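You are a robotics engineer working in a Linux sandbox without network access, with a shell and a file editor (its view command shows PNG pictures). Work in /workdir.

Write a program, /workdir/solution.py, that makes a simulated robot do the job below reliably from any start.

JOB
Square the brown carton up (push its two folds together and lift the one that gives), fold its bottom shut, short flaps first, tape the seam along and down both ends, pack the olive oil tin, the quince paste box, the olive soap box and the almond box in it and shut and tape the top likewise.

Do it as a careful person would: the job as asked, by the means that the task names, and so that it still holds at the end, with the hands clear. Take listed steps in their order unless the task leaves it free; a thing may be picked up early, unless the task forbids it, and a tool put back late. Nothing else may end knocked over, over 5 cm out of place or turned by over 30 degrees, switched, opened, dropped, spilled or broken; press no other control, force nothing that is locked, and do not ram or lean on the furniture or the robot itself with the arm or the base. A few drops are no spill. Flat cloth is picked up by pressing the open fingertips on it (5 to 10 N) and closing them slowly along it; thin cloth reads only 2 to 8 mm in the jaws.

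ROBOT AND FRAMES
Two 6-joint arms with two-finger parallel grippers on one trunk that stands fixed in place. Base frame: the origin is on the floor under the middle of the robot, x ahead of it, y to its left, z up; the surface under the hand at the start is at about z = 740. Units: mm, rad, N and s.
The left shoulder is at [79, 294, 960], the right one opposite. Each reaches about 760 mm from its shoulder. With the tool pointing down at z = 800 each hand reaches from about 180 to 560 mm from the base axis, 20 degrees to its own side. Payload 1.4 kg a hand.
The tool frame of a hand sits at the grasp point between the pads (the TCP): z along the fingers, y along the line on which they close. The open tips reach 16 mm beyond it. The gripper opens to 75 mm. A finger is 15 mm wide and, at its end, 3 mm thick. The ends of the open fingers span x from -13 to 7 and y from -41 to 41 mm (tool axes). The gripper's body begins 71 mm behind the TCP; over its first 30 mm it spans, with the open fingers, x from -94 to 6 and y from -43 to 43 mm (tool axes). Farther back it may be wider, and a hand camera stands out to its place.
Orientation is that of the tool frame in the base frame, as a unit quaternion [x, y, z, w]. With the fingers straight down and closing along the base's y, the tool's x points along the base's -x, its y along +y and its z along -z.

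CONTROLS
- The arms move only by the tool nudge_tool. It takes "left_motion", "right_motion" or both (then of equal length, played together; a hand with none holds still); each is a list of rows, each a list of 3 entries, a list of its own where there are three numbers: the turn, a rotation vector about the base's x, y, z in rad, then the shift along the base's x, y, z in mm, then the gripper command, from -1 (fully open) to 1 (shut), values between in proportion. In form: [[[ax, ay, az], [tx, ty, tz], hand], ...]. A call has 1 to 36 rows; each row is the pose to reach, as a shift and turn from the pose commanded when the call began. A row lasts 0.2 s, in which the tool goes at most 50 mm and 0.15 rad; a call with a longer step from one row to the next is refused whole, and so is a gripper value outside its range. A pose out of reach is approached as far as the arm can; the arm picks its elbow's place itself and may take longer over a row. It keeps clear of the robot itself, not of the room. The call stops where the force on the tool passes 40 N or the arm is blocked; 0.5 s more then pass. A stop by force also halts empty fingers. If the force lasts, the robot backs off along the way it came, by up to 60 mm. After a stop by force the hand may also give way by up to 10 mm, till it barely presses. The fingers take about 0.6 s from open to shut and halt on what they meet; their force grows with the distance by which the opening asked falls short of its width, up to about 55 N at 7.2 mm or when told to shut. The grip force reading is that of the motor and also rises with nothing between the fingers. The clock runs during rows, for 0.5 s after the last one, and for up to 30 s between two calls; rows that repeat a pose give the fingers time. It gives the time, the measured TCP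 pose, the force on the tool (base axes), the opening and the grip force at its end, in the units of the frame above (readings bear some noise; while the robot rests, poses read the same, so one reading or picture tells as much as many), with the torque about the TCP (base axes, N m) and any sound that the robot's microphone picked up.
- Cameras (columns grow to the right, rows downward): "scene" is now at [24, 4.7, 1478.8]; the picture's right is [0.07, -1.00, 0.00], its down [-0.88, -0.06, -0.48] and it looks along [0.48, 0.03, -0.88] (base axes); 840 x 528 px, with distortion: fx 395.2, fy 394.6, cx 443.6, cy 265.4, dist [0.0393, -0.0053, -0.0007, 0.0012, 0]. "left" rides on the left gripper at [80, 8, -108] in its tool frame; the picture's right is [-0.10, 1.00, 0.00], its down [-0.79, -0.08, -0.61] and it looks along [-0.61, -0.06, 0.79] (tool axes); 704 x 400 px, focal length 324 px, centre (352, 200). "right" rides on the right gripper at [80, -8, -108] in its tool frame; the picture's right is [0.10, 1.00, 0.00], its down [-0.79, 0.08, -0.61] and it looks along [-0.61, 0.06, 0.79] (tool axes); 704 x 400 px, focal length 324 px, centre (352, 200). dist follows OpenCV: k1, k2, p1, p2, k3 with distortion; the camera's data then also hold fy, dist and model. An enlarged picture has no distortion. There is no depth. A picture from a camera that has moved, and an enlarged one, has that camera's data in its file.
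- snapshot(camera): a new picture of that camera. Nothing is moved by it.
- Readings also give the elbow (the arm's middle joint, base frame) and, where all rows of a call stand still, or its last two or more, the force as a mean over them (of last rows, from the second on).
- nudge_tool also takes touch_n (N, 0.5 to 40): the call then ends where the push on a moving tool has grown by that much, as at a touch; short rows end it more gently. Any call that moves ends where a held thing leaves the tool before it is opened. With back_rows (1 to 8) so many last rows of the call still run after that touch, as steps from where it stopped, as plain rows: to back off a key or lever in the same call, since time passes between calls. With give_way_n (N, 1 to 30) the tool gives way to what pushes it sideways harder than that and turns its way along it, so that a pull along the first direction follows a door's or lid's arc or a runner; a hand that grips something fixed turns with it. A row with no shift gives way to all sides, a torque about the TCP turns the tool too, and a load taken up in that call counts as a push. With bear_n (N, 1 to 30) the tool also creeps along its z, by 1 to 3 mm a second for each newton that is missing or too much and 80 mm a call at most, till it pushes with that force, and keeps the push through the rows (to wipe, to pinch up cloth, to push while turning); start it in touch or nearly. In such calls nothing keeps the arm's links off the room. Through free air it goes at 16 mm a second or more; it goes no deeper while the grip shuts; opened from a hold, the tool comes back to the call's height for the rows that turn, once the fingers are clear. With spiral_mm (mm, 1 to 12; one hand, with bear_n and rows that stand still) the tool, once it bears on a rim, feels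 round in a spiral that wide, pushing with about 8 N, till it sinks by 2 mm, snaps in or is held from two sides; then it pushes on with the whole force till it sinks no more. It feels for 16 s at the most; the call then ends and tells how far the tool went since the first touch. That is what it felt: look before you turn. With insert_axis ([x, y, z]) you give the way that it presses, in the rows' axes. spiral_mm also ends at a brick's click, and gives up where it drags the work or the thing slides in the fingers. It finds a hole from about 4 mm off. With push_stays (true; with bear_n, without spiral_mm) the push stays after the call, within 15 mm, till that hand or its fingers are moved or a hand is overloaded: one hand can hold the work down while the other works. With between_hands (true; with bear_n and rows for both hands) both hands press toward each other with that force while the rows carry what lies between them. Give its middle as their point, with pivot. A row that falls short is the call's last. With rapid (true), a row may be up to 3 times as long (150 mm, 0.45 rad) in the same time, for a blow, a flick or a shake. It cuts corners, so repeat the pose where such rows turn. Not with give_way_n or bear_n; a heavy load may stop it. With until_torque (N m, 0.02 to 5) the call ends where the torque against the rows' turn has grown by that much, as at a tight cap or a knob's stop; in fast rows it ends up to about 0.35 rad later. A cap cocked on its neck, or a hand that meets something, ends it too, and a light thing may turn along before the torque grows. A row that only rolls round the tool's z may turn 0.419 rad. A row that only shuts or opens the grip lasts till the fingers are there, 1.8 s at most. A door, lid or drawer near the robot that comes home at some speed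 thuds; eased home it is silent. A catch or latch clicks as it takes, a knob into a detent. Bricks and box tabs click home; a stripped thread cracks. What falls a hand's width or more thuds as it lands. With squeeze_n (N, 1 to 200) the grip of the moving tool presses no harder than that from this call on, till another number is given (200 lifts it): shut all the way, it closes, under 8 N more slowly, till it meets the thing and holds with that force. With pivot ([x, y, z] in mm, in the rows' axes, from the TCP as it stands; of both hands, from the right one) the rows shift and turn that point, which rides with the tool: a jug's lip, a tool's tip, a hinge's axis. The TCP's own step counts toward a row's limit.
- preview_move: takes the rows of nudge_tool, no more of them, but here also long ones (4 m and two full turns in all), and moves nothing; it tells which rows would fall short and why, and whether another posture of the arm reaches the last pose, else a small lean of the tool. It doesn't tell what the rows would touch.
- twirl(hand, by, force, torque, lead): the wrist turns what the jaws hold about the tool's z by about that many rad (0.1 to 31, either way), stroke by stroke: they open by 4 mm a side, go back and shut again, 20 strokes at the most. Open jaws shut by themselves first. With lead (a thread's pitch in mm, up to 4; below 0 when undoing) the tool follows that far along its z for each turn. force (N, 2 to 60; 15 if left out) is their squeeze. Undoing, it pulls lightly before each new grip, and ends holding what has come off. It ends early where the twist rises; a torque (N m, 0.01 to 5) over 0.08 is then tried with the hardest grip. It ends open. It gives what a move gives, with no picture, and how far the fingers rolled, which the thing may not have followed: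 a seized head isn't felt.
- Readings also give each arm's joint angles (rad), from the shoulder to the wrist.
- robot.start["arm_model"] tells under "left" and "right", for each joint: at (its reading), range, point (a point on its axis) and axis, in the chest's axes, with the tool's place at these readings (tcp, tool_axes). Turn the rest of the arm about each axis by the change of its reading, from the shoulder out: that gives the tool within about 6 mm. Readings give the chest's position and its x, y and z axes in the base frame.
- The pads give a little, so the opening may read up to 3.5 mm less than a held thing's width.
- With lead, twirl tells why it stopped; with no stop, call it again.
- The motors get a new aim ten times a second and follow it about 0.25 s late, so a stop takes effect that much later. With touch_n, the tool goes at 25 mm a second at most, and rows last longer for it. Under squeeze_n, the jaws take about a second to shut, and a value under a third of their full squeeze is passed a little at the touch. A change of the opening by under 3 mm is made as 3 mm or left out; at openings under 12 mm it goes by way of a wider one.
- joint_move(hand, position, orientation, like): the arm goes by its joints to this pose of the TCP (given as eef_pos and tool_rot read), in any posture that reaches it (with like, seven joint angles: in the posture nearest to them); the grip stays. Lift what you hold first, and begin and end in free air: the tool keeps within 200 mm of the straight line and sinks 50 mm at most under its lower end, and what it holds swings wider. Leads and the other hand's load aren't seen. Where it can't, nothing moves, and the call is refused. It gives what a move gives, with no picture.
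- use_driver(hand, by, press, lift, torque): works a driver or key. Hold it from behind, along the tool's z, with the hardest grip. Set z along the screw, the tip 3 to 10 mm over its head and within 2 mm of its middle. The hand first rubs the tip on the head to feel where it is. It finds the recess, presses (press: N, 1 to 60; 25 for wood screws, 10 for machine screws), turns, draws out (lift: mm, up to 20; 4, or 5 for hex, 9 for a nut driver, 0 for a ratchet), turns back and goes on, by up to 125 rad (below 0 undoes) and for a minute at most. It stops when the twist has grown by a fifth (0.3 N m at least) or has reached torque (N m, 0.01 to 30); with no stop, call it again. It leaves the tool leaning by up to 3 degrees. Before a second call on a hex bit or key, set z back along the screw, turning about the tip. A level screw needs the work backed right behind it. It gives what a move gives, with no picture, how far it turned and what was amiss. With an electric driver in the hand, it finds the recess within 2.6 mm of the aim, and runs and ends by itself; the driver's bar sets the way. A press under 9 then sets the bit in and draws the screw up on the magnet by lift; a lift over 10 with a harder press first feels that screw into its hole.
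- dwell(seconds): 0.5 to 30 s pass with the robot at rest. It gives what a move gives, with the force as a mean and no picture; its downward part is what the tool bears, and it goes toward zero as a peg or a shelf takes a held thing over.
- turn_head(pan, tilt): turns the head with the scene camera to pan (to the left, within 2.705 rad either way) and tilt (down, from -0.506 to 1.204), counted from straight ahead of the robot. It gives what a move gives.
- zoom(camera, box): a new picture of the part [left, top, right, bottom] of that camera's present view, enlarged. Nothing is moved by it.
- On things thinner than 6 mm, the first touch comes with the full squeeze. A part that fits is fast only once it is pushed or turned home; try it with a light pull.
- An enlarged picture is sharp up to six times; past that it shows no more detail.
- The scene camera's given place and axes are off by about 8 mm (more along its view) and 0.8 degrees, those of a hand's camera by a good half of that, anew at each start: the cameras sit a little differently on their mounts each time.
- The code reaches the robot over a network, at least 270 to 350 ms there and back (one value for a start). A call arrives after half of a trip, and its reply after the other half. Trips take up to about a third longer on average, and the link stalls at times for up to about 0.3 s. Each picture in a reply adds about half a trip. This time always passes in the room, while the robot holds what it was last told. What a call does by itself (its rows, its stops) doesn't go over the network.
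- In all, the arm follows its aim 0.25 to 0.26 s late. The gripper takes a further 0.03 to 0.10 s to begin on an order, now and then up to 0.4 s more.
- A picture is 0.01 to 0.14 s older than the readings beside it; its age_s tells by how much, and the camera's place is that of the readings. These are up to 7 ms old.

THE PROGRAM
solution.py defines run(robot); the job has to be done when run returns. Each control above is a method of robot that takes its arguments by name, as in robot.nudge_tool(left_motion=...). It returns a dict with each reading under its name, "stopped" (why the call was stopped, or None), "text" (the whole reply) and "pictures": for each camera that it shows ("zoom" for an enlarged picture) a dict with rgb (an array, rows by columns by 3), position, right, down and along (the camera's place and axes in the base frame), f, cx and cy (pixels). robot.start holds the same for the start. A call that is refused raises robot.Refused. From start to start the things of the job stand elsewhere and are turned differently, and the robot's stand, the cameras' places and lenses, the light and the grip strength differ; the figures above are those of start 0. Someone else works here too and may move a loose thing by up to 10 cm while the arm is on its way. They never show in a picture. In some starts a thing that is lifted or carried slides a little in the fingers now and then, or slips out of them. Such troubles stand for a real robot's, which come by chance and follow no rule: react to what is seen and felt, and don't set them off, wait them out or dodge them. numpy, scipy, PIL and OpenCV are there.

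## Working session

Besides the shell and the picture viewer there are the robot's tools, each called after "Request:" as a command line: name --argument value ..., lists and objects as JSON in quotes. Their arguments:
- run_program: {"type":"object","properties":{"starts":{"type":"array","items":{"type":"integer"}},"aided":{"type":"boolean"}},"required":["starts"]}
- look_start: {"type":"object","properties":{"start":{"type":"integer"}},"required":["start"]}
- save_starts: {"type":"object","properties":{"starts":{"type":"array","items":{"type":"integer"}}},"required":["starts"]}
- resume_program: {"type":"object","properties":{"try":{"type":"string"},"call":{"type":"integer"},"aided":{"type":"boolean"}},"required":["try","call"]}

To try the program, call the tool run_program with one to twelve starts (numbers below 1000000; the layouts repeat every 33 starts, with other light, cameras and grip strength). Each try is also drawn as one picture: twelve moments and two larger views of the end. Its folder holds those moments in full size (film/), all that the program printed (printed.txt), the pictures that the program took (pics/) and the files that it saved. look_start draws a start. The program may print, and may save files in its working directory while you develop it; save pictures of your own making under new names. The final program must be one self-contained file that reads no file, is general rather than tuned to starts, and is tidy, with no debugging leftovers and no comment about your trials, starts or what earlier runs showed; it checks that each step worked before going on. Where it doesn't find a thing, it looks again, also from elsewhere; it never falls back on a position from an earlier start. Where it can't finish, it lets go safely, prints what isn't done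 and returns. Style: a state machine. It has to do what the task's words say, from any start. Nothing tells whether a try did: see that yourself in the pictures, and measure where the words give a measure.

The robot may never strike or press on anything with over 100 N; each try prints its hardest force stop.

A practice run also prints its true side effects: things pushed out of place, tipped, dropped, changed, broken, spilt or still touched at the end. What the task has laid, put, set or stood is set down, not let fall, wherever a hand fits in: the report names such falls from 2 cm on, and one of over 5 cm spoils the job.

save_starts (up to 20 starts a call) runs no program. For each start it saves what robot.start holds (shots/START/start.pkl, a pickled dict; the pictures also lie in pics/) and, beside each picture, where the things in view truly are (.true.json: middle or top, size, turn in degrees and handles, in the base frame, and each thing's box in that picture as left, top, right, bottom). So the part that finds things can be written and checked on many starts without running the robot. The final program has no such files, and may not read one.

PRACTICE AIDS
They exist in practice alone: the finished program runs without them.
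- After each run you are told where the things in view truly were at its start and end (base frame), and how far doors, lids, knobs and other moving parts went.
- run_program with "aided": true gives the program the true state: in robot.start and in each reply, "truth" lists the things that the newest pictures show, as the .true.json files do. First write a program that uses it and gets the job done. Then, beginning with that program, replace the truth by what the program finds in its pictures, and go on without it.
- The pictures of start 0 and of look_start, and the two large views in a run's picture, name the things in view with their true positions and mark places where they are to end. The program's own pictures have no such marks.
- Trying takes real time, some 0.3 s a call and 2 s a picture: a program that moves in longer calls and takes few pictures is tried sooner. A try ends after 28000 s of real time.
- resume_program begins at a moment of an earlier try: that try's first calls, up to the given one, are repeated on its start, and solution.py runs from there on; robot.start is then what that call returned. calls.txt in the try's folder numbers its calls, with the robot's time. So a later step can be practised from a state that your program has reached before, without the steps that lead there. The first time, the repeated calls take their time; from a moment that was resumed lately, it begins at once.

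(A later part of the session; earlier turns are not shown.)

Request:
run_program --starts '[62,63,64,65,66,67,68,69,70,71,72,73]' --aided true

```text
start 62: the program ran to its end; ended at 1141 s after 474 calls; force stops 0; side effects: none; picture: runs/156_start62/film.png
truly, at the start (base frame, mm): brown carton middle [437.0, -207.0, 742.0], turned -54.0 degrees; olive oil tin middle [375.0, -9.0, 759.0], turned -49.0 degrees; brown carton inside top [401.0, -234.0, 818.0], turned -54.0 degrees; quince paste box middle [562.0, -27.0, 756.0], turned -153.0 degrees; olive soap box middle [279.0, 102.0, 755.0], turned 178.0 degrees; almond box middle [502.0, 142.0, 759.0], turned -168.0 degrees; brown carton left bottom flap middle [348.0, -229.0, 748.0], turned to 0.0 degrees (shut 90.0, open 0.0); brown carton front bottom flap middle [366.0, -260.0, 742.0], turned to 0.0 degrees (shut 90.0, open 0.0); brown carton left wall middle [417.0, -179.0, 748.0], turned to 2.0 degrees (shut 90.0, open 0.0); brown carton back bottom flap middle [455.0, -381.0, 751.0], turned to 0.0 degrees (shut 90.0, open 0.0); brown carton back wall middle [526.0, -328.0, 751.0], turned to 178.0 degrees (shut 90.0, open 0.0); brown carton left top flap middle [485.0, -129.0, 748.0], turned to 0.0 degrees (shut 90.0, open 0.0); brown carton front top flap middle [509.0, -155.0, 742.0], turned to 0.0 degrees (shut 90.0, open 0.0); brown carton back top flap middle [598.0, -276.0, 751.0], turned to 0.0 degrees (shut 90.0, open 0.0); spindle block middle [350.0, 738.0, 755.0], turned -90.0 degrees; steel press disc middle [510.0, 746.0, 806.0], turned 0.0 degrees
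truly, at the end (base frame, mm): olive oil tin middle [422.0, -108.0, 766.0], turned 138.0 degrees; quince paste box middle [490.0, -63.0, 762.0], turned 139.0 degrees; olive soap box middle [432.0, -120.0, 800.0], turned 137.0 degrees; almond box middle [484.0, -51.0, 797.0], turned 137.0 degrees; green tape gun middle [426.0, -645.0, 769.0], turned -2.0 degrees; spindle block middle [350.0, 738.0, 755.0], turned -90.0 degrees; steel press disc middle [510.0, 746.0, 806.0], turned 0.0 degrees; woven press mat middle [510.0, 798.0, 806.0], turned 0.0 degrees
truly, parts that move: brown carton left bottom flap turns from 90 (shut) to 0 (open) degrees: 0 at the start, -2.4 to 162.8 on the way, 89.7 at the end; brown carton front bottom flap turns from 90 (shut) to 0 (open) degrees: 0 at the start, -2.3 to 90.4 on the way, 90 at the end; brown carton left wall turns from 90 (shut) to 0 (open) degrees: 2 at the start, 2 to 135 on the way, 87.4 at the end; brown carton back bottom flap turns from 90 (shut) to 0 (open) degrees: 0 at the start, -2.4 to 90.4 on the way, 90 at the end; brown carton back wall turns from 90 (shut) to 0 (open) degrees: 178 at the start, 45 to 178 on the way, 92.6 at the end; brown carton left top flap turns from 90 (shut) to 0 (open) degrees: 0 at the start, -1.4 to 161.8 on the way, 94.3 at the end; brown carton front top flap turns from 90 (shut) to 0 (open) degrees: 0 at the start, -0.8 to 90.3 on the way, 90.3 at the end; brown carton back top flap turns from 90 (shut) to 0 (open) degrees: 0 at the start, -2.7 to 90.3 on the way, 90.3 at the end

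start 63: the program ran to its end; ended at 634 s after 275 calls; force stops 0; side effects: produce carton is still touched; picture: runs/156_start63/film.png
truly, at the start (base frame, mm): brown carton middle [452.0, -75.0, 742.0], turned -72.0 degrees; olive oil tin middle [492.0, 117.0, 759.0], turned 8.0 degrees; brown carton inside top [410.0, -89.0, 818.0], turned -72.0 degrees; quince paste box middle [454.0, 220.0, 756.0], turned 169.0 degrees; olive soap box middle [687.0, 134.0, 755.0], turned 128.0 degrees; almond box middle [700.0, 265.0, 759.0], turned 65.0 degrees; brown carton left bottom flap middle [361.0, -67.0, 748.0], turned to 0.0 degrees (shut 90.0, open 0.0); brown carton front bottom flap middle [368.0, -102.0, 742.0], turned to 0.0 degrees (shut 90.0, open 0.0); brown carton back bottom flap middle [413.0, -245.0, 751.0], turned to 0.0 degrees (shut 90.0, open 0.0); brown carton left wall middle [442.0, -42.0, 748.0], turned to 2.0 degrees (shut 90.0, open 0.0); brown carton back wall middle [498.0, -218.0, 751.0], turned to 178.0 degrees (shut 90.0, open 0.0); brown carton left top flap middle [523.0, -16.0, 748.0], turned to 0.0 degrees (shut 90.0, open 0.0); brown carton front top flap middle [537.0, -48.0, 742.0], turned to 0.0 degrees (shut 90.0, open 0.0); brown carton back top flap middle [582.0, -191.0, 751.0], turned to 0.0 degrees (shut 90.0, open 0.0)
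truly, at the end (base frame, mm): brown carton middle [232.0, 8.0, 815.0], turned -116.0 degrees; olive oil tin middle [570.0, 281.0, 759.0], turned 0.0 degrees; brown carton inside top [270.0, -29.0, 886.0], turned -116.0 degrees; quince paste box middle [440.0, 284.0, 756.0], turned 180.0 degrees; olive soap box middle [447.0, 394.0, 755.0], turned 156.0 degrees; almond box middle [700.0, 265.0, 759.0], turned 65.0 degrees; green tape gun middle [625.0, -520.0, 769.0], turned 29.0 degrees; brown carton right wall middle [242.0, -129.0, 821.0], turned to 87.4 degrees (shut 90.0, open 0.0)
truly, parts that move: brown carton left bottom flap turns from 90 (shut) to 0 (open) degrees: 0 at the start, -1.8 to 162.4 on the way, 94.4 at the end; brown carton front bottom flap turns from 90 (shut) to 0 (open) degrees: 0 at the start, -1 to 90.5 on the way, 42.7 at the end; brown carton back bottom flap turns from 90 (shut) to 0 (open) degrees: 0 at the start, -1.3 to 90.4 on the way, 42.6 at the end; brown carton left wall turns from 90 (shut) to 0 (open) degrees: 2 at the start, 2 to 135 on the way, 87.4 at the end; brown carton back wall turns from 90 (shut) to 0 (open) degrees: 178 at the start, 45 to 178 on the way, 92.6 at the end; brown carton left top flap turns from 90 (shut) to 0 (open) degrees: 0 at the start, 0 to 17.9 on the way, 6.6 at the end; brown carton front top flap turns from 90 (shut) to 0 (open) degrees: 0 at the start, -2 to 5.4 on the way, -1.3 at the end; brown carton back top flap turns from 90 (shut) to 0 (open) degrees: 0 at the start, -0.5 to 3.1 on the way, 0.8 at the end

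start 64: the program ran to its end; ended at 1182 s after 478 calls; force stops 0; side effects: none; picture: runs/156_start64/film.png
truly, at the start (base frame, mm): brown carton middle [402.0, -140.0, 742.0], turned -77.0 degrees; olive oil tin middle [415.0, 60.0, 759.0], turned 8.0 degrees; brown carton inside top [359.0, -150.0, 818.0], turned -77.0 degrees; quince paste box middle [341.0, 201.0, 756.0], turned -55.0 degrees; olive soap box middle [557.0, 66.0, 755.0], turned 97.0 degrees; almond box middle [579.0, 193.0, 759.0], turned -70.0 degrees; brown carton left bottom flap middle [312.0, -125.0, 748.0], turned to 0.0 degrees (shut 90.0, open 0.0); brown carton front bottom flap middle [316.0, -160.0, 742.0], turned to 0.0 degrees (shut 90.0, open 0.0); brown carton left wall middle [394.0, -106.0, 748.0], turned to 2.0 degrees (shut 90.0, open 0.0); brown carton back bottom flap middle [350.0, -306.0, 751.0], turned to 0.0 degrees (shut 90.0, open 0.0); brown carton back wall middle [437.0, -286.0, 751.0], turned to 178.0 degrees (shut 90.0, open 0.0); brown carton left top flap middle [477.0, -86.0, 748.0], turned to 0.0 degrees (shut 90.0, open 0.0); brown carton front top flap middle [489.0, -120.0, 742.0], turned to 0.0 degrees (shut 90.0, open 0.0); brown carton back top flap middle [523.0, -266.0, 751.0], turned to 0.0 degrees (shut 90.0, open 0.0); spindle block middle [400.0, 788.0, 755.0], turned -90.0 degrees
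truly, at the end (base frame, mm): brown carton middle [501.0, -23.0, 792.0], turned -41.0 degrees; olive oil tin middle [446.0, -134.0, 765.0], turned -40.0 degrees; brown carton inside top [451.0, -81.0, 748.0], turned -41.0 degrees; quince paste box middle [485.0, -67.0, 762.0], turned -37.0 degrees; olive soap box middle [439.0, -116.0, 799.0], turned 140.0 degrees; spindle block middle [400.0, 788.0, 755.0], turned -90.0 degrees; steel press disc middle [560.0, 796.0, 806.0], turned 0.0 degrees; green tape gun middle [622.0, -574.0, 769.0], turned 6.0 degrees
truly, parts that move: brown carton left bottom flap turns from 90 (shut) to 0 (open) degrees: 0 at the start, -3 to 162.5 on the way, 91.7 at the end; brown carton front bottom flap turns from 90 (shut) to 0 (open) degrees: 0 at the start, -2.4 to 90.5 on the way, 90 at the end; brown carton left wall turns from 90 (shut) to 0 (open) degrees: 2 at the start, 2 to 135 on the way, 87.5 at the end; brown carton back bottom flap turns from 90 (shut) to 0 (open) degrees: 0 at the start, -2.5 to 90.4 on the way, 90 at the end; brown carton back wall turns from 90 (shut) to 0 (open) degrees: 178 at the start, 45 to 178 on the way, 92.5 at the end; brown carton left top flap turns from 90 (shut) to 0 (open) degrees: 0 at the start, 0 to 161.4 on the way, 94.6 at the end; brown carton front top flap turns from 90 (shut) to 0 (open) degrees: 0 at the start, -3.3 to 90.4 on the way, 90.3 at the end; brown carton back top flap turns from 90 (shut) to 0 (open) degrees: 0 at the start, -1.6 to 90.3 on the way, 90.3 at the end

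start 65: the program ran to its end; ended at 1392 s after 576 calls; force stops 0; side effects: none; picture: runs/156_start65/film.png
truly, at the start (base frame, mm): olive oil tin middle [464.0, -78.0, 759.0], turned 112.0 degrees; brown carton inside top [461.0, -337.0, 818.0], turned -84.0 degrees; quince paste box middle [546.0, 96.0, 756.0], turned 123.0 degrees; olive soap box middle [573.0, -81.0, 755.0], turned 63.0 degrees; almond box middle [676.0, -72.0, 759.0], turned 2.0 degrees; brown carton left bottom flap middle [417.0, -306.0, 748.0], turned to 0.0 degrees (shut 90.0, open 0.0); brown carton front bottom flap middle [417.0, -341.0, 742.0], turned to 0.0 degrees (shut 90.0, open 0.0); brown carton left wall middle [502.0, -297.0, 748.0], turned to 2.0 degrees (shut 90.0, open 0.0); brown carton back bottom flap middle [432.0, -490.0, 751.0], turned to 0.0 degrees (shut 90.0, open 0.0); brown carton back wall middle [521.0, -481.0, 751.0], turned to 178.0 degrees (shut 90.0, open 0.0); spindle block middle [500.0, 688.0, 755.0], turned -90.0 degrees; brown carton left top flap middle [586.0, -289.0, 748.0], turned to 0.0 degrees (shut 90.0, open 0.0); brown carton front top flap middle [594.0, -323.0, 742.0], turned to 0.0 degrees (shut 90.0, open 0.0)
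truly, at the end (base frame, mm): brown carton middle [572.0, -93.0, 792.0], turned -85.0 degrees; olive oil tin middle [455.0, -121.0, 766.0], turned 99.0 degrees; brown carton inside top [496.0, -99.0, 748.0], turned -85.0 degrees; quince paste box middle [536.0, -121.0, 762.0], turned 96.0 degrees; olive soap box middle [457.0, -127.0, 800.0], turned 97.0 degrees; almond box middle [534.0, -116.0, 797.0], turned -84.0 degrees; spindle block middle [500.0, 688.0, 755.0], turned -90.0 degrees; steel press disc middle [660.0, 696.0, 806.0], turned 0.0 degrees
truly, parts that move: brown carton left bottom flap turns from 90 (shut) to 0 (open) degrees: 0 at the start, -1 to 162.2 on the way, 89.7 at the end; brown carton front bottom flap turns from 90 (shut) to 0 (open) degrees: 0 at the start, -2.4 to 90.5 on the way, 90 at the end; brown carton left wall turns from 90 (shut) to 0 (open) degrees: 2 at the start, 2 to 135 on the way, 87.5 at the end; brown carton back bottom flap turns from 90 (shut) to 0 (open) degrees: 0 at the start, -2.7 to 90.3 on the way, 90 at the end; brown carton back wall turns from 90 (shut) to 0 (open) degrees: 178 at the start, 45 to 178 on the way, 92.5 at the end; brown carton left top flap turns from 90 (shut) to 0 (open) degrees: 0 at the start, -0.7 to 161.8 on the way, 94.5 at the end; brown carton front top flap turns from 90 (shut) to 0 (open) degrees: 0 at the start, -1.3 to 83.8 on the way, 47.8 at the end; brown carton back top flap turns from 90 (shut) to 0 (open) degrees: 0 at the start, -0.2 to 9.2 on the way, 1.3 at the end

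start 66: the program ran to its end; ended at 1887 s after 798 calls; force stops 0; side effects: none; picture: runs/156_start66/film.png
truly, at the start (base frame, mm): brown carton middle [480.0, -108.0, 742.0], turned -97.0 degrees; olive oil tin middle [370.0, 119.0, 759.0], turned -137.0 degrees; brown carton inside top [436.0, -102.0, 818.0], turned -97.0 degrees; quince paste box middle [375.0, 277.0, 756.0], turned -141.0 degrees; olive soap box middle [511.0, 151.0, 755.0], turned 176.0 degrees; almond box middle [498.0, 296.0, 759.0], turned -114.0 degrees; brown carton front bottom flap middle [392.0, -97.0, 742.0], turned to 0.0 degrees (shut 90.0, open 0.0); brown carton left bottom flap middle [401.0, -62.0, 748.0], turned to 0.0 degrees (shut 90.0, open 0.0); brown carton back bottom flap middle [373.0, -245.0, 751.0], turned to 0.0 degrees (shut 90.0, open 0.0); brown carton left wall middle [485.0, -73.0, 748.0], turned to 2.0 degrees (shut 90.0, open 0.0); brown carton back wall middle [461.0, -257.0, 751.0], turned to 178.0 degrees (shut 90.0, open 0.0); brown carton left top flap middle [569.0, -84.0, 748.0], turned to 0.0 degrees (shut 90.0, open 0.0); brown carton front top flap middle [568.0, -119.0, 742.0], turned to 0.0 degrees (shut 90.0, open 0.0); brown carton back top flap middle [549.0, -268.0, 751.0], turned to 0.0 degrees (shut 90.0, open 0.0)
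truly, at the end (base frame, mm): brown carton middle [507.0, 5.0, 792.0], turned -37.0 degrees; olive oil tin middle [455.0, -102.0, 765.0], turned 144.0 degrees; brown carton inside top [461.0, -56.0, 748.0], turned -37.0 degrees; quince paste box middle [508.0, -46.0, 763.0], turned 145.0 degrees; olive soap box middle [464.0, -106.0, 800.0], turned 145.0 degrees; almond box middle [506.0, -48.0, 798.0], turned 144.0 degrees; green tape gun middle [497.0, -501.0, 769.0], turned 26.0 degrees
truly, parts that move: brown carton front bottom flap turns from 90 (shut) to 0 (open) degrees: 0 at the start, -2.1 to 90.4 on the way, 90 at the end; brown carton left bottom flap turns from 90 (shut) to 0 (open) degrees: 0 at the start, -2.2 to 159.6 on the way, 89.7 at the end; brown carton back bottom flap turns from 90 (shut) to 0 (open) degrees: 0 at the start, -2.6 to 90.4 on the way, 90 at the end; brown carton left wall turns from 90 (shut) to 0 (open) degrees: 2 at the start, 2 to 135 on the way, 87.4 at the end; brown carton back wall turns from 90 (shut) to 0 (open) degrees: 178 at the start, 45 to 178 on the way, 92.6 at the end; brown carton left top flap turns from 90 (shut) to 0 (open) degrees: 0 at the start, 0 to 158.6 on the way, 92.4 at the end; brown carton front top flap turns from 90 (shut) to 0 (open) degrees: 0 at the start, -0.9 to 90.4 on the way, 90.3 at the end; brown carton back top flap turns from 90 (shut) to 0 (open) degrees: 0 at the start, -2.6 to 90.3 on the way, 90.3 at the end

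start 67: the program ran to its end; ended at 362 s after 157 calls; force stops 0; side effects: none; picture: runs/156_start67/film.png
truly, at the start (base frame, mm): brown carton middle [496.0, -195.0, 742.0], turned -76.0 degrees; olive oil tin middle [690.0, -1.0, 759.0], turned -112.0 degrees; brown carton inside top [453.0, -205.0, 818.0], turned -76.0 degrees; quince paste box middle [633.0, 166.0, 756.0], turned 180.0 degrees; olive soap box middle [511.0, 106.0, 755.0], turned 140.0 degrees; almond box middle [580.0, 0.0, 759.0], turned -174.0 degrees; brown carton left bottom flap middle [405.0, -181.0, 748.0], turned to 0.0 degrees (shut 90.0, open 0.0); brown carton front bottom flap middle [410.0, -216.0, 742.0], turned to 0.0 degrees (shut 90.0, open 0.0); brown carton left wall middle [488.0, -161.0, 748.0], turned to 2.0 degrees (shut 90.0, open 0.0); brown carton back bottom flap middle [445.0, -361.0, 751.0], turned to 0.0 degrees (shut 90.0, open 0.0); brown carton back wall middle [531.0, -340.0, 751.0], turned to 178.0 degrees (shut 90.0, open 0.0); brown carton left top flap middle [571.0, -141.0, 748.0], turned to 0.0 degrees (shut 90.0, open 0.0); brown carton front top flap middle [583.0, -174.0, 742.0], turned to 0.0 degrees (shut 90.0, open 0.0); brown carton back top flap middle [618.0, -320.0, 751.0], turned to 0.0 degrees (shut 90.0, open 0.0); spindle block middle [500.0, 688.0, 755.0], turned -90.0 degrees
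truly, at the end (base frame, mm): brown carton middle [496.0, -195.0, 742.0], turned -76.0 degrees; olive oil tin middle [401.0, 262.0, 759.0], turned -98.0 degrees; brown carton inside top [453.0, -205.0, 818.0], turned -76.0 degrees; quince paste box middle [560.0, 267.0, 756.0], turned 88.0 degrees; olive soap box middle [470.0, 277.0, 755.0], turned 86.0 degrees; almond box middle [680.0, 239.0, 759.0], turned -150.0 degrees; brown carton back bottom flap middle [445.0, -361.0, 751.0], turned to 0.0 degrees (shut 90.0, open 0.0); green tape gun middle [568.0, -672.0, 769.0], turned 13.0 degrees; brown carton back wall middle [531.0, -340.0, 751.0], turned to 178.0 degrees (shut 90.0, open 0.0); brown carton front bottom flap middle [410.0, -216.0, 742.0], turned to 0.0 degrees (shut 90.0, open 0.0); spindle block middle [500.0, 688.0, 755.0], turned -90.0 degrees
truly, parts that move: brown carton left bottom flap turns from 90 (shut) to 0 (open) degrees: 0 at the start, 0 to 0 on the way, 0 at the end; brown carton front bottom flap turns from 90 (shut) to 0 (open) degrees: 0 at the start, 0 to 0 on the way, 0 at the end; brown carton left wall turns from 90 (shut) to 0 (open) degrees: 2 at the start, 2 to 2 on the way, 2 at the end; brown carton back bottom flap turns from 90 (shut) to 0 (open) degrees: 0 at the start, 0 to 0 on the way, 0 at the end; brown carton back wall turns from 90 (shut) to 0 (open) degrees: 178 at the start, 178 to 178 on the way, 178 at the end; brown carton left top flap turns from 90 (shut) to 0 (open) degrees: 0 at the start, 0 to 0 on the way, 0 at the end; brown carton front top flap turns from 90 (shut) to 0 (open) degrees: 0 at the start, 0 to 0 on the way, 0 at the end; brown carton back top flap turns from 90 (shut) to 0 (open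) degrees: 0 at the start, 0 to 0 on the way, 0 at the end

start 68: the program ran to its end; ended at 1230 s after 491 calls; force stops 0; side effects: none; picture: runs/156_start68/film.png
truly, at the start (base frame, mm): olive oil tin middle [391.0, -94.0, 759.0], turned -163.0 degrees; brown carton inside top [515.0, -248.0, 818.0], turned -129.0 degrees; quince paste box middle [549.0, 97.0, 756.0], turned 21.0 degrees; olive soap box middle [603.0, -84.0, 755.0], turned -171.0 degrees; almond box middle [680.0, 38.0, 759.0], turned 25.0 degrees; brown carton back bottom flap middle [387.0, -337.0, 751.0], turned to 0.0 degrees (shut 90.0, open 0.0); brown carton front bottom flap middle [481.0, -220.0, 742.0], turned to 0.0 degrees (shut 90.0, open 0.0); brown carton left bottom flap middle [506.0, -195.0, 748.0], turned to 0.0 degrees (shut 90.0, open 0.0); brown carton back wall middle [456.0, -393.0, 751.0], turned to 178.0 degrees (shut 90.0, open 0.0); brown carton left wall middle [572.0, -249.0, 748.0], turned to 2.0 degrees (shut 90.0, open 0.0); brown carton back top flap middle [526.0, -448.0, 751.0], turned to 0.0 degrees (shut 90.0, open 0.0); spindle block middle [450.0, 688.0, 755.0], turned -90.0 degrees; brown carton left top flap middle [638.0, -302.0, 748.0], turned to 0.0 degrees (shut 90.0, open 0.0)
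truly, at the end (base frame, mm): quince paste box middle [496.0, -41.0, 762.0], turned -37.0 degrees; olive soap box middle [435.0, -95.0, 800.0], turned 142.0 degrees; almond box middle [489.0, -37.0, 797.0], turned -39.0 degrees; spindle block middle [450.0, 688.0, 755.0], turned -90.0 degrees; green tape gun middle [537.0, -615.0, 769.0], turned 9.0 degrees; steel press disc middle [610.0, 696.0, 806.0], turned 0.0 degrees; woven press mat middle [610.0, 748.0, 806.0], turned 0.0 degrees
truly, parts that move: brown carton back bottom flap turns from 90 (shut) to 0 (open) degrees: 0 at the start, -0.5 to 90.4 on the way, 90 at the end; brown carton front bottom flap turns from 90 (shut) to 0 (open) degrees: 0 at the start, -0.1 to 90.5 on the way, 90 at the end; brown carton left bottom flap turns from 90 (shut) to 0 (open) degrees: 0 at the start, -0.6 to 163.7 on the way, 89.7 at the end; brown carton back wall turns from 90 (shut) to 0 (open) degrees: 178 at the start, 45 to 178 on the way, 92.6 at the end; brown carton left wall turns from 90 (shut) to 0 (open) degrees: 2 at the start, 2 to 135 on the way, 87.4 at the end; brown carton back top flap turns from 90 (shut) to 0 (open) degrees: 0 at the start, -1.9 to 90.3 on the way, 90.3 at the end; brown carton left top flap turns from 90 (shut) to 0 (open) degrees: 0 at the start, 0 to 163.3 on the way, 95.3 at the end; brown carton right bottom flap turns from 90 (shut) to 0 (open) degrees: -0 at the start, -0 to 160 on the way, 89.7 at the end

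start 69: the program ran to its end; ended at 1096 s after 473 calls; force stops 0; side effects: none; picture: runs/156_start69/film.png
truly, at the start (base frame, mm): brown carton middle [448.0, -93.0, 742.0], turned -65.0 degrees; olive oil tin middle [487.0, 156.0, 759.0], turned 33.0 degrees; brown carton inside top [408.0, -112.0, 818.0], turned -65.0 degrees; quince paste box middle [422.0, 323.0, 756.0], turned -180.0 degrees; olive soap box middle [668.0, 104.0, 755.0], turned -172.0 degrees; almond box middle [673.0, 267.0, 759.0], turned -62.0 degrees; brown carton left bottom flap middle [356.0, -97.0, 748.0], turned to 0.0 degrees (shut 90.0, open 0.0); brown carton front bottom flap middle [368.0, -131.0, 742.0], turned to 0.0 degrees (shut 90.0, open 0.0); brown carton left wall middle [433.0, -61.0, 748.0], turned to 2.0 degrees (shut 90.0, open 0.0); brown carton back bottom flap middle [431.0, -267.0, 751.0], turned to 0.0 degrees (shut 90.0, open 0.0); brown carton left top flap middle [511.0, -26.0, 748.0], turned to 0.0 degrees (shut 90.0, open 0.0); brown carton back wall middle [511.0, -229.0, 751.0], turned to 178.0 degrees (shut 90.0, open 0.0); brown carton front top flap middle [529.0, -56.0, 742.0], turned to 0.0 degrees (shut 90.0, open 0.0); brown carton back top flap middle [592.0, -192.0, 751.0], turned to 0.0 degrees (shut 90.0, open 0.0)
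truly, at the end (base frame, mm): brown carton middle [500.0, -19.0, 792.0], turned -41.0 degrees; olive oil tin middle [447.0, -128.0, 765.0], turned -39.0 degrees; brown carton inside top [450.0, -77.0, 748.0], turned -41.0 degrees; quince paste box middle [484.0, -58.0, 762.0], turned 138.0 degrees; almond box middle [488.0, -59.0, 797.0], turned -43.0 degrees
truly, parts that move: brown carton left bottom flap turns from 90 (shut) to 0 (open) degrees: 0 at the start, -1.4 to 163.2 on the way, 91.6 at the end; brown carton front bottom flap turns from 90 (shut) to 0 (open) degrees: 0 at the start, -2.7 to 90.5 on the way, 90 at the end; brown carton left wall turns from 90 (shut) to 0 (open) degrees: 2 at the start, 2 to 135 on the way, 87.5 at the end; brown carton back bottom flap turns from 90 (shut) to 0 (open) degrees: 0 at the start, -3.5 to 90.4 on the way, 90 at the end; brown carton left top flap turns from 90 (shut) to 0 (open) degrees: 0 at the start, 0 to 162.2 on the way, 94.9 at the end; brown carton back wall turns from 90 (shut) to 0 (open) degrees: 178 at the start, 45 to 178 on the way, 92.5 at the end; brown carton front top flap turns from 90 (shut) to 0 (open) degrees: 0 at the start, -4 to 81.8 on the way, 47.7 at the end; brown carton back top flap turns from 90 (shut) to 0 (open) degrees: 0 at the start, -4.4 to 90.3 on the way, 49.9 at the end

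start 70: the program ran to its end; ended at 927 s after 379 calls; force stops 1, the hardest at 40 N; side effects: none; picture: runs/156_start70/film.png
truly, at the start (base frame, mm): brown carton middle [379.0, -308.0, 742.0], turned -71.0 degrees; olive oil tin middle [398.0, -88.0, 759.0], turned 80.0 degrees; brown carton inside top [337.0, -322.0, 818.0], turned -71.0 degrees; quince paste box middle [445.0, 65.0, 756.0], turned -12.0 degrees; olive soap box middle [560.0, 125.0, 755.0], turned -59.0 degrees; almond box middle [325.0, 64.0, 759.0], turned -83.0 degrees; brown carton left wall middle [368.0, -274.0, 748.0], turned to 2.0 degrees (shut 90.0, open 0.0); brown carton left bottom flap middle [287.0, -301.0, 748.0], turned to 0.0 degrees (shut 90.0, open 0.0); brown carton front bottom flap middle [295.0, -336.0, 742.0], turned to 0.0 degrees (shut 90.0, open 0.0); brown carton left top flap middle [448.0, -247.0, 748.0], turned to 0.0 degrees (shut 90.0, open 0.0); brown carton front top flap middle [463.0, -279.0, 742.0], turned to 0.0 degrees (shut 90.0, open 0.0); brown carton back wall middle [427.0, -450.0, 751.0], turned to 178.0 degrees (shut 90.0, open 0.0); brown carton back bottom flap middle [343.0, -478.0, 751.0], turned to 0.0 degrees (shut 90.0, open 0.0); brown carton back top flap middle [511.0, -421.0, 751.0], turned to 0.0 degrees (shut 90.0, open 0.0); spindle block middle [400.0, 688.0, 755.0], turned -90.0 degrees; leaflet middle [748.0, -312.0, 873.0], turned -103.0 degrees
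truly, at the end (base frame, mm): brown carton middle [358.0, -113.0, 866.0], turned -35.0 degrees; olive oil tin middle [302.0, 251.0, 759.0], turned 89.0 degrees; brown carton inside top [402.0, -50.0, 911.0], turned -35.0 degrees; quince paste box middle [400.0, 249.0, 756.0], turned -90.0 degrees; olive soap box middle [669.0, 249.0, 755.0], turned -45.0 degrees; almond box middle [504.0, 224.0, 759.0], turned -1.0 degrees; spindle block middle [400.0, 688.0, 755.0], turned -90.0 degrees; steel press disc middle [560.0, 696.0, 806.0], turned 0.0 degrees; woven press mat middle [560.0, 748.0, 806.0], turned 0.0 degrees; green tape gun middle [533.0, -715.0, 769.0], turned 18.0 degrees; woven press mat middle [560.0, 800.0, 806.0], turned 0.0 degrees
truly, parts that move: brown carton left wall turns from 90 (shut) to 0 (open) degrees: 2 at the start, 2 to 135 on the way, 87.5 at the end; brown carton left bottom flap turns from 90 (shut) to 0 (open) degrees: 0 at the start, -2 to 162 on the way, 95 at the end; brown carton front bottom flap turns from 90 (shut) to 0 (open) degrees: 0 at the start, -0.6 to 90.4 on the way, 90.4 at the end; brown carton left top flap turns from 90 (shut) to 0 (open) degrees: 0 at the start, 0 to 0.3 on the way, 0.1 at the end; brown carton front top flap turns from 90 (shut) to 0 (open) degrees: 0 at the start, -1.4 to 2.9 on the way, 0.5 at the end; brown carton back wall turns from 90 (shut) to 0 (open) degrees: 178 at the start, 45 to 178 on the way, 92.5 at the end; brown carton back bottom flap turns from 90 (shut) to 0 (open) degrees: 0 at the start, -0.9 to 90.4 on the way, 90.4 at the end; brown carton back top flap turns from 90 (shut) to 0 (open) degrees: 0 at the start, -1.1 to 4.2 on the way, -1 at the end

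start 71: the program ran to its end; ended at 1223 s after 509 calls; force stops 0; side effects: none; picture: runs/156_start71/film.png
truly, at the start (base frame, mm): olive oil tin middle [428.0, 35.0, 759.0], turned 79.0 degrees; brown carton inside top [476.0, -174.0, 818.0], turned -118.0 degrees; quince paste box middle [406.0, 204.0, 756.0], turned 26.0 degrees; olive soap box middle [597.0, 14.0, 755.0], turned 13.0 degrees; almond box middle [547.0, 192.0, 759.0], turned 179.0 degrees; brown carton front bottom flap middle [437.0, -153.0, 742.0], turned to 0.0 degrees (shut 90.0, open 0.0); brown carton back bottom flap middle [365.0, -285.0, 751.0], turned to 0.0 degrees (shut 90.0, open 0.0); brown carton left bottom flap middle [457.0, -124.0, 748.0], turned to 0.0 degrees (shut 90.0, open 0.0); brown carton right bottom flap middle [352.0, -318.0, 744.0], turned to -0.0 degrees (shut 90.0, open 0.0); brown carton back wall middle [444.0, -327.0, 751.0], turned to 178.0 degrees (shut 90.0, open 0.0); brown carton left wall middle [532.0, -164.0, 748.0], turned to 2.0 degrees (shut 90.0, open 0.0); brown carton left top flap middle [606.0, -205.0, 748.0], turned to 0.0 degrees (shut 90.0, open 0.0); brown carton front top flap middle [593.0, -237.0, 742.0], turned to 0.0 degrees (shut 90.0, open 0.0); brown carton back top flap middle [522.0, -369.0, 751.0], turned to 0.0 degrees (shut 90.0, open 0.0)
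truly, at the end (base frame, mm): brown carton middle [502.0, -10.0, 792.0], turned -39.0 degrees; olive oil tin middle [442.0, -117.0, 766.0], turned -38.0 degrees; brown carton inside top [454.0, -70.0, 748.0], turned -39.0 degrees; quince paste box middle [488.0, -57.0, 762.0], turned -37.0 degrees; olive soap box middle [444.0, -113.0, 800.0], turned -36.0 degrees; almond box middle [487.0, -53.0, 797.0], turned 141.0 degrees; green tape gun middle [490.0, -610.0, 769.0], turned 21.0 degrees
truly, parts that move: brown carton front bottom flap turns from 90 (shut) to 0 (open) degrees: 0 at the start, -1.7 to 90.4 on the way, 90 at the end; brown carton back bottom flap turns from 90 (shut) to 0 (open) degrees: 0 at the start, -1.9 to 90.4 on the way, 90 at the end; brown carton left bottom flap turns from 90 (shut) to 0 (open) degrees: 0 at the start, -0.2 to 161.6 on the way, 89.7 at the end; brown carton right bottom flap turns from 90 (shut) to 0 (open) degrees: -0 at the start, -1.9 to 159.4 on the way, 89.7 at the end; brown carton back wall turns from 90 (shut) to 0 (open) degrees: 178 at the start, 45 to 178 on the way, 92.5 at the end; brown carton left wall turns from 90 (shut) to 0 (open) degrees: 2 at the start, 2 to 135 on the way, 87.5 at the end; brown carton left top flap turns from 90 (shut) to 0 (open) degrees: 0 at the start, 0 to 162.2 on the way, 95.1 at the end; brown carton front top flap turns from 90 (shut) to 0 (open) degrees: 0 at the start, -2.7 to 90.3 on the way, 90.3 at the end

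start 72: the program ran to its end; ended at 1201 s after 495 calls; force stops 0; side effects: none; picture: runs/156_start72/film.png
truly, at the start (base frame, mm): brown carton middle [461.0, -222.0, 742.0], turned -94.0 degrees; olive oil tin middle [333.0, 13.0, 759.0], turned -133.0 degrees; brown carton inside top [417.0, -219.0, 818.0], turned -94.0 degrees; quince paste box middle [383.0, 190.0, 756.0], turned -134.0 degrees; olive soap box middle [544.0, 19.0, 755.0], turned 77.0 degrees; almond box middle [563.0, 131.0, 759.0], turned 15.0 degrees; brown carton left bottom flap middle [379.0, -181.0, 748.0], turned to 0.0 degrees (shut 90.0, open 0.0); brown carton front bottom flap middle [373.0, -216.0, 742.0], turned to 0.0 degrees (shut 90.0, open 0.0); brown carton left wall middle [463.0, -187.0, 748.0], turned to 2.0 degrees (shut 90.0, open 0.0); brown carton back bottom flap middle [363.0, -366.0, 751.0], turned to 0.0 degrees (shut 90.0, open 0.0); brown carton left top flap middle [548.0, -192.0, 748.0], turned to 0.0 degrees (shut 90.0, open 0.0); brown carton back wall middle [452.0, -371.0, 751.0], turned to 178.0 degrees (shut 90.0, open 0.0); brown carton front top flap middle [550.0, -227.0, 742.0], turned to 0.0 degrees (shut 90.0, open 0.0); brown carton back top flap middle [541.0, -377.0, 751.0], turned to 0.0 degrees (shut 90.0, open 0.0); spindle block middle [350.0, 788.0, 755.0], turned -90.0 degrees; steel press disc middle [510.0, 796.0, 806.0], turned 0.0 degrees
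truly, at the end (base frame, mm): brown carton middle [508.0, -7.0, 792.0], turned -38.0 degrees; quince paste box middle [502.0, -53.0, 762.0], turned 144.0 degrees; olive soap box middle [455.0, -113.0, 799.0], turned 146.0 degrees; almond box middle [500.0, -52.0, 797.0], turned -36.0 degrees; green tape gun middle [443.0, -629.0, 769.0], turned 12.0 degrees; spindle block middle [350.0, 788.0, 755.0], turned -90.0 degrees; steel press disc middle [510.0, 796.0, 806.0], turned 0.0 degrees
truly, parts that move: brown carton left bottom flap turns from 90 (shut) to 0 (open) degrees: 0 at the start, -1 to 161.9 on the way, 91.1 at the end; brown carton front bottom flap turns from 90 (shut) to 0 (open) degrees: 0 at the start, -0.5 to 90.4 on the way, 90 at the end; brown carton left wall turns from 90 (shut) to 0 (open) degrees: 2 at the start, 2 to 135 on the way, 87.4 at the end; brown carton back bottom flap turns from 90 (shut) to 0 (open) degrees: 0 at the start, -0.8 to 90.4 on the way, 90 at the end; brown carton left top flap turns from 90 (shut) to 0 (open) degrees: 0 at the start, 0 to 161.2 on the way, 94.4 at the end; brown carton back wall turns from 90 (shut) to 0 (open) degrees: 178 at the start, 45 to 178 on the way, 92.6 at the end; brown carton front top flap turns from 90 (shut) to 0 (open) degrees: 0 at the start, -1 to 90.3 on the way, 90.3 at the end; brown carton back top flap turns from 90 (shut) to 0 (open) degrees: 0 at the start, -1.1 to 90.4 on the way, 90.3 at the end

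start 73: the program ran to its end; ended at 1164 s after 480 calls; force stops 0; side effects: none; picture: runs/156_start73/film.png
truly, at the start (base frame, mm): brown carton middle [504.0, -216.0, 742.0], turned -82.0 degrees; olive oil tin middle [524.0, 6.0, 759.0], turned -154.0 degrees; brown carton inside top [460.0, -222.0, 818.0], turned -82.0 degrees; quince paste box middle [373.0, -42.0, 756.0], turned 93.0 degrees; olive soap box middle [651.0, 128.0, 755.0], turned -102.0 degrees; almond box middle [461.0, 166.0, 759.0], turned -160.0 degrees; brown carton left bottom flap middle [415.0, -193.0, 748.0], turned to 0.0 degrees (shut 90.0, open 0.0); brown carton front bottom flap middle [416.0, -228.0, 742.0], turned to 0.0 degrees (shut 90.0, open 0.0); brown carton left wall middle [499.0, -181.0, 748.0], turned to 2.0 degrees (shut 90.0, open 0.0); brown carton back bottom flap middle [436.0, -376.0, 751.0], turned to 0.0 degrees (shut 90.0, open 0.0); brown carton back wall middle [524.0, -365.0, 751.0], turned to 178.0 degrees (shut 90.0, open 0.0); brown carton left top flap middle [583.0, -170.0, 748.0], turned to 0.0 degrees (shut 90.0, open 0.0); brown carton front top flap middle [592.0, -204.0, 742.0], turned to 0.0 degrees (shut 90.0, open 0.0); brown carton back top flap middle [612.0, -353.0, 751.0], turned to 0.0 degrees (shut 90.0, open 0.0); spindle block middle [450.0, 738.0, 755.0], turned -90.0 degrees
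truly, at the end (base frame, mm): brown carton middle [570.0, -49.0, 792.0], turned -82.0 degrees; olive oil tin middle [455.0, -83.0, 766.0], turned 102.0 degrees; brown carton inside top [494.0, -60.0, 748.0], turned -82.0 degrees; quince paste box middle [538.0, -78.0, 762.0], turned 98.0 degrees; almond box middle [535.0, -76.0, 797.0], turned 100.0 degrees; spindle block middle [450.0, 738.0, 755.0], turned -90.0 degrees; green tape gun middle [556.0, -584.0, 769.0], turned 18.0 degrees; steel press disc middle [610.0, 746.0, 806.0], turned 0.0 degrees
truly, parts that move: brown carton left bottom flap turns from 90 (shut) to 0 (open) degrees: 0 at the start, -0.5 to 161.8 on the way, 89.7 at the end; brown carton front bottom flap turns from 90 (shut) to 0 (open) degrees: 0 at the start, 0 to 90.4 on the way, 90 at the end; brown carton left wall turns from 90 (shut) to 0 (open) degrees: 2 at the start, 2 to 135 on the way, 87.5 at the end; brown carton back bottom flap turns from 90 (shut) to 0 (open) degrees: 0 at the start, -0.8 to 90.4 on the way, 90 at the end; brown carton back wall turns from 90 (shut) to 0 (open) degrees: 178 at the start, 45 to 178 on the way, 92.5 at the end; brown carton left top flap turns from 90 (shut) to 0 (open) degrees: 0 at the start, 0 to 161.8 on the way, 94.4 at the end; brown carton front top flap turns from 90 (shut) to 0 (open) degrees: 0 at the start, -0.3 to 82.4 on the way, 48 at the end; brown carton back top flap turns from 90 (shut) to 0 (open) degrees: 0 at the start, -2.5 to 31.1 on the way, 13.8 at the end
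```

```bash
cd /workdir; for s in 62 63 64 65 66 67 68 69 70 71 72 73; do ./lg 156_start$s 14 '!!|BAD|Stopped|moved|leant|Done' | cut -c1-300; done
```

```text
== 156_start62
[253] pack | [431 13 -5] g0.90 ltf=1 | olive oil tin [419 327 88] err [-8.3 -5.5 5.8] g0.74 tilt0 BAD
[406] tape | >> 407 stopped in row 4 (right hand): the held thing left the tool; the commanded pose is now the measured one |!! tape: stopped in row 4 (right hand): the held thing left the
[461] lay_gun | low grade tape gun 0.39 [564.9 -702.6 177.5] |Done.
== 156_start63
[51] clear | olive oil tin [570 281 0] err [-10.9 -1.5 0 ] g0.00 tilt0 BAD
[153] tape | roller off [21.4 32.7 24.9] slope 103 tilt 87 | [427 -74 56] g0.89 [51.2] bbf=48 fbf=52 ftf=-0 lbf=95 rbf=92 rtf=-0 | >> 170 heard: snap |!! tape: the roller did not get onto the flaps
[184] tape | roller off [-68.4 12 27.3] slope 85 tilt 73 | [157 -107 22] err [111.1 61 5.5] g0.78 [91] t62 bbf=53 btf=-0 bw=92 rbf=91 rw=88 BAD
[197] take_gun | [156 -106 22] err [111.7 59.2 4.4] g0.74 t62 rbf=91 rw=88 BAD | >> 202 left hand OOR(row 2: the arm would meet the robot's body; short by 6.0 mm |!! take_gun: the carton is not between the hands
[210] take_gun | [164 -108 26] err [101.3 72.4 6 ] g0.65 t64 rbf=91 rw=90 BAD | >> 212 left hand OOR(row 22: the arm would meet the robot's body; short by 17.0 mm |!! take_gun: the carton is not between the hands
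[223] take_gun | [113 64 0] err [119.3 -5.2 -0.2] g0.70 t56 lbf=94 ltf=7 lw=87 BAD | >> 228 right hand OOR(row 1: the arm would meet the robot's body; short by 9.0 mm |!! take_gun: the carton is not between the hands
[234] take_gun | [116 66 0] err [122.3 -6.1 0.9] g0.74 t51 lbf=94 ltf=7 lw=87 BAD | >> 239 right hand OOR(row 1: the arm would meet the robot's body; short by 9.0 mm |!! take_gun: the carton is not between the hands
[246] take_gun | [130 57 -9] err [115.1 -36.2 -3.6] g0.70 t58 lbf=94 ltf=7 lw=87 BAD | >> 248 right hand OOR(row 19: the arm would meet the robot's body; short by 6.0 mm |!! take_gun: the carton is not between the hands | >> 266 right hand OOR(row 17: joint 4 at its end ; short by 16.0 mm |!! ValueE
== 156_start64
[120] fold_long | [479 -67 4] g0.89 [83.2]  |!! fold_long: the fingers missed a flap
[129] fold_long | [477 -91 1] g0.89 [42.6] rbf=94 rtf=0  |!! fold_long: the fingers missed a flap
[269] pack | [436 15 -2] g0.92 ltf=0 | olive oil tin [348 324 88] err [-4 -7.1 -0.2] g0.58 tilt0 BAD
[336] pack | [432 15 -4] g0.91 ltf=0 |!! pack: the fingers do not get past the almond box
[433] tape | roller off [-18.8 18.1 -4.1] slope 93 tilt 83 | [451 -81 49] g0.93 [49.4] btf=50 ftf=48 ltf=95 rbf=90 rtf=89  | >> 456 the left forearm leant on something, up to 5 N | >> 463 heard: rip, snap, rip | >> 464 heard: rip, snap
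[469] lay_gun |Done.
== 156_start65
[52] clear | almond box [688 -41 10] err [10.6 2.5 -9.2] g0.00 tilt90 BAD | shift olive soap box drag [576 -81 57] [589 248 88]
[63] clear | almond box [688 -41 10] err [5.6 2.5 -10 ] g0.00 tilt90 BAD | shift almond box drag [694 -38 0] [507 124 7] | almond box [688 -41 10] err [4.4 -0.6 -10 ] g0.65 tilt90 BAD
[153] clear | olive oil tin [382 268 90] err [0.5 -1.4 8.2] g0.00 tilt0 BAD
[258] take_gun | [429 -67 54] g0.88  |!! take_gun: the tape gun is not between the fingers
[373 9] pack | [429 18 0] g0.90 ltf=-0 | olive oil tin [383 267 90] err [0.1 -6 9 ] g0.78 tilt0 BAD
[501] fold_long | [470 -72 4] g0.85 [-2.9]  | >> 512 stopped in row 3 (left hand): the arm was blocked; the commanded pose is now the measured one |!! fold_long: stopped in row 3 (left hand): the arm was blocked
[517] fold_long | [477 -73 6] g0.76 [48.7]  | >> 527 stopped in row 3 (left hand): the arm was blocked; the commanded pose is now the measured one |!! fold_long: stopped in row 3 (left hand): the arm was blocked
[532] fold_long | [482 -76 7] g0.75 [36]  | >> 541 stopped in row 7 (left hand): the arm was blocked; the commanded pose is now the measured one |!! fold_long: stopped in row 7 (left hand): the arm was blocked
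[546] fold_long | [486 -87 6] g0.76 [50.4]  | >> 556 stopped in row 3 (left hand): the arm was blocked; the commanded pose is now the measured one |!! fold_long: stopped in row 3 (left hand): the arm was blocked
[561] fold_long | [492 -86 7] g0.76 [49.6]  | >> 570 stopped in row 7 (left hand): the arm was blocked; the commanded pose is now the measured one |!! fold_long: stopped in row 7 (left hand): the arm was blocked |!! ValueError: troubles
== 156_start66
[274] tape | roller off [1 10.2 -5 ] slope 84 tilt 89 | [393 -78 62] g0.94 [82.2] bbf=90 fbf=90 lbf=92 rbf=94  | >> 302 right hand OOR(row 3: the arm would meet the robot's body; short by 5.0 mm the right forearm leant on something, up to 12 N | >> 303 the right forearm leant on something, up to 10 
[474] pack | [410 27 -3] g0.90 ltf=0 | olive oil tin [307 343 -135] err [0.2 3.2 -5.2] g0.00 tilt0 BAD | quince paste box [375 277 -141] err [0.6 1.9 -6 ] g0.00 tilt0 BAD | olive oil tin [307 343 -135] err [-3 5.7 -10.5] g0.70 tilt0 BAD
[788] lay_gun |Done.
== 156_start67
[135] clear | shift olive oil tin drag [402 266 84] [387 260 83] | olive oil tin [402 261 -99] err [-2.9 4.5 6.8] g0.75 tilt0 BAD
[146] clear | olive oil tin [402 259 -98] err [-1 4.5 6.5] g0.00 tilt0 BAD | shift olive oil tin drag [401 263 88] [388 265 88]
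[157] clear |!! ValueError: loop
== 156_start68
[48] clear | olive oil tin [335 270 -131] err [5.2 4.1 -5.5] g0.00 tilt0 BAD | shift olive soap box drag [600 -84 8] [693 241 38]
[59] clear | olive oil tin [335 270 -131] err [5.2 4.1 -5.5] g0.00 tilt0 BAD
[239] turn_over | not side [414 -45 14] g0.89 [490.0, -25.0, 792.0] [415 -42 13] |!! turn_over: the carton is not between the hands
[249] turn_over | not side [408 -35 10] g0.88 [483.0, -17.0, 792.0] [407 -30 10] |!! turn_over: the carton is not between the hands
[258] turn_over | not side [395 -22 10] g0.86 [470.0, -3.0, 792.0] [394 -16 10] |!! turn_over: the carton is not between the hands
[278] pack | [420 14 -1] g0.76 ltf=12 | olive oil tin [335 270 -131] err [5.9 6.6 -26.5] g0.00 tilt0 BAD
[296] pack | [418 9 -4] err [-0.9 -9 0.1] g0.76 t90 ltf=10 BAD
[314] pack | [421 7 -5] err [-1.1 -8.6 -0.1] g0.76 t90 ltf=10 BAD | shift almond box drag [603 282 48] [396 268 45]
[325] pack | [421 7 -5] err [-1.1 -8.6 -0.2] g0.76 t90 ltf=10 BAD | shift olive soap box drag [699 230 7] [531 237 5]
[336] pack | [421 7 -5] err [-1.1 -8.6 0.1] g0.77 t90 ltf=10 BAD
[378] pack | [421 7 -5] err [-1.1 -8.6 -0.2] g0.65 t90 ltf=12 BAD
[380] fold_short | [421 7 -5] err [-1.1 -8.6 -0.2] g0.65 t90 ltf=12 BAD
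[482] lay_gun |Done.
== 156_start69
[412] tape | >> 413 heard: thud stopped in row 16 (right hand): the held thing left the tool; the commanded pose is now the measured one |!! tape: stopped in row 16 (right hand): the held thing left th
[418] lay_gun | low grade tape gun 0.11 [799.3 -131.5 250 ] | low grade tape gun 0.0 [567 544.7 48 ] | low grade tape gun 0.0 [552.8 540.4 64 ] | low grade tape gun 0.0 [561.2 545.7 58 ] |!! lay_gun: the tape gun is not to be seen
[427] lay_gun | low grade tape gun -0.0 [589.3 -202.3 347.5] | low grade tape gun 0.0 [577 544.7 48 ] | low grade tape gun 0.0 [554.9 542.8 62 ] | low grade tape gun 0.0 [563.6 546.8 46 ] |!! lay_gun: the tape gun is not to be seen
[438] lay_gun | low grade tape gun 0.13 [793.8 -124.8 253 ] | low grade tape gun 0.0 [569.9 541.6 52 ] | low grade tape gun 0.0 [551.6 540.7 63.5] | low grade tape gun 0.0 [565 547.7 50 ] |!! lay_gun: the tape gun is not to be seen
[449] lay_gun | low grade tape gun -0.0 [589.9 -201.2 347 ] | low grade tape gun 0.0 [567 542.2 48 ] | low grade tape gun 0.0 [555.7 543.6 60.5] | low grade tape gun 0.0 [560 547 58] |!! lay_gun: the tape gun is not to be seen
[460] lay_gun | low grade tape gun 0.12 [795.2 -127.6 252 ] | low grade tape gun 0.0 [567 544.1 48 ] | low grade tape gun 0.0 [554.1 541 63 ] | low grade tape gun 0.0 [561.1 547.3 46.5] |!! lay_gun: the tape gun is not to be seen |!! ValueError: troubles
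== 156_start70
[192] tape | roller off [-21.2 2.3 1.6] slope 86 tilt 82 | [430 -69 55] g0.89 [50.8] bbf=47 fbf=50 lbf=95 rbf=92 |!! tape: the roller did not get onto the flaps | >> 222 heard: snap
[259] tape | roller off [-2.6 -0.7 3.3] slope 86 tilt 89 | [427 -71 54] g0.95 [98] bbf=90 fbf=90 lbf=95 rbf=92  |!! tape: the roller did not get onto the flaps | >> 288 heard: snap
[325] tape | roller off [1.5 1.2 1.8] slope 86 tilt 89 | [428 -72 55] g0.95 [98] bbf=90 fbf=90 lbf=95 rbf=92  | >> 344 heard: snap, rip, rip stopped in row 11 (left hand): the force on the tool passed its limit at 40 N  |!! tape: stopped in row 11 (left hand): the force on the tool p | >> 348 heard:
[351] tape | roller off [-0 2.8 10.3] slope 85 tilt 89 | [402 -50 55] g0.94 [84] bbf=90 fbf=90 rbf=92  | >> 366 heard: snap |!! tape: the tape did not take on the right end |Stopped in the state "tape" Not done: taping the bottom, taping the top, packing the olive oil tin, packing the quince paste b
== 156_start71
[26] clear | shift almond box carry [546 191 176] [534 300 90] |!! clear: the fingers do not get past the almond box
[79] clear | olive oil tin [369 322 -92] err [4.9 3.3 7.2] g0.00 tilt0 BAD
[290] pack | [426 16 -1] g0.91 ltf=-0  | olive oil tin [369 322 -92] err [4.9 3.3 8 ] g0.00 tilt0 BAD | low grade olive oil tin 0.48 [359.5 318 159.8] | olive oil tin [369 322 -92] err [4.9 2.7 7.2] g0.69 tilt0 BAD
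[499] lay_gun |Done.
== 156_start72
[176] tape | >> 177 heard: thud stopped in row 4 (right hand): the held thing left the tool; the commanded pose is now the measured one |!! tape: stopped in row 4 (right hand): the held thing left the
[485] lay_gun |Done.
== 156_start73
[274] pack | [422 21 1] g0.89 ltf=-0 | low grade olive oil tin 0.44 [558.9 273.6 0 ] |!! pack: the fingers do not get past the olive oil tin
[402] fold_long | [467 -69 5] g0.86 [-2.5]  | >> 414 stopped in row 3 (left hand): the arm was blocked; the commanded pose is now the measured one |!! fold_long: stopped in row 3 (left hand): the arm was blocked
[419] fold_long | [472 -68 6] g0.78 [49.6]  | >> 429 stopped in row 3 (left hand): the arm was blocked; the commanded pose is now the measured one |!! fold_long: stopped in row 3 (left hand): the arm was blocked
[434] fold_long | [478 -65 6] g0.78 [49.6]  | >> 444 stopped in row 3 (left hand): the arm was blocked; the commanded pose is now the measured one |!! fold_long: stopped in row 3 (left hand): the arm was blocked
[449] fold_long | [482 -63 7] g0.78 [50]  | >> 459 stopped in row 3 (left hand): the arm was blocked; the commanded pose is now the measured one |!! fold_long: stopped in row 3 (left hand): the arm was blocked
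[464] fold_long | [489 -61 7] g0.79 [49.1]  | >> 474 stopped in row 3 (left hand): the arm was blocked; the commanded pose is now the measured one |!! fold_long: stopped in row 3 (left hand): the arm was blocked |!! ValueError: troubles
```

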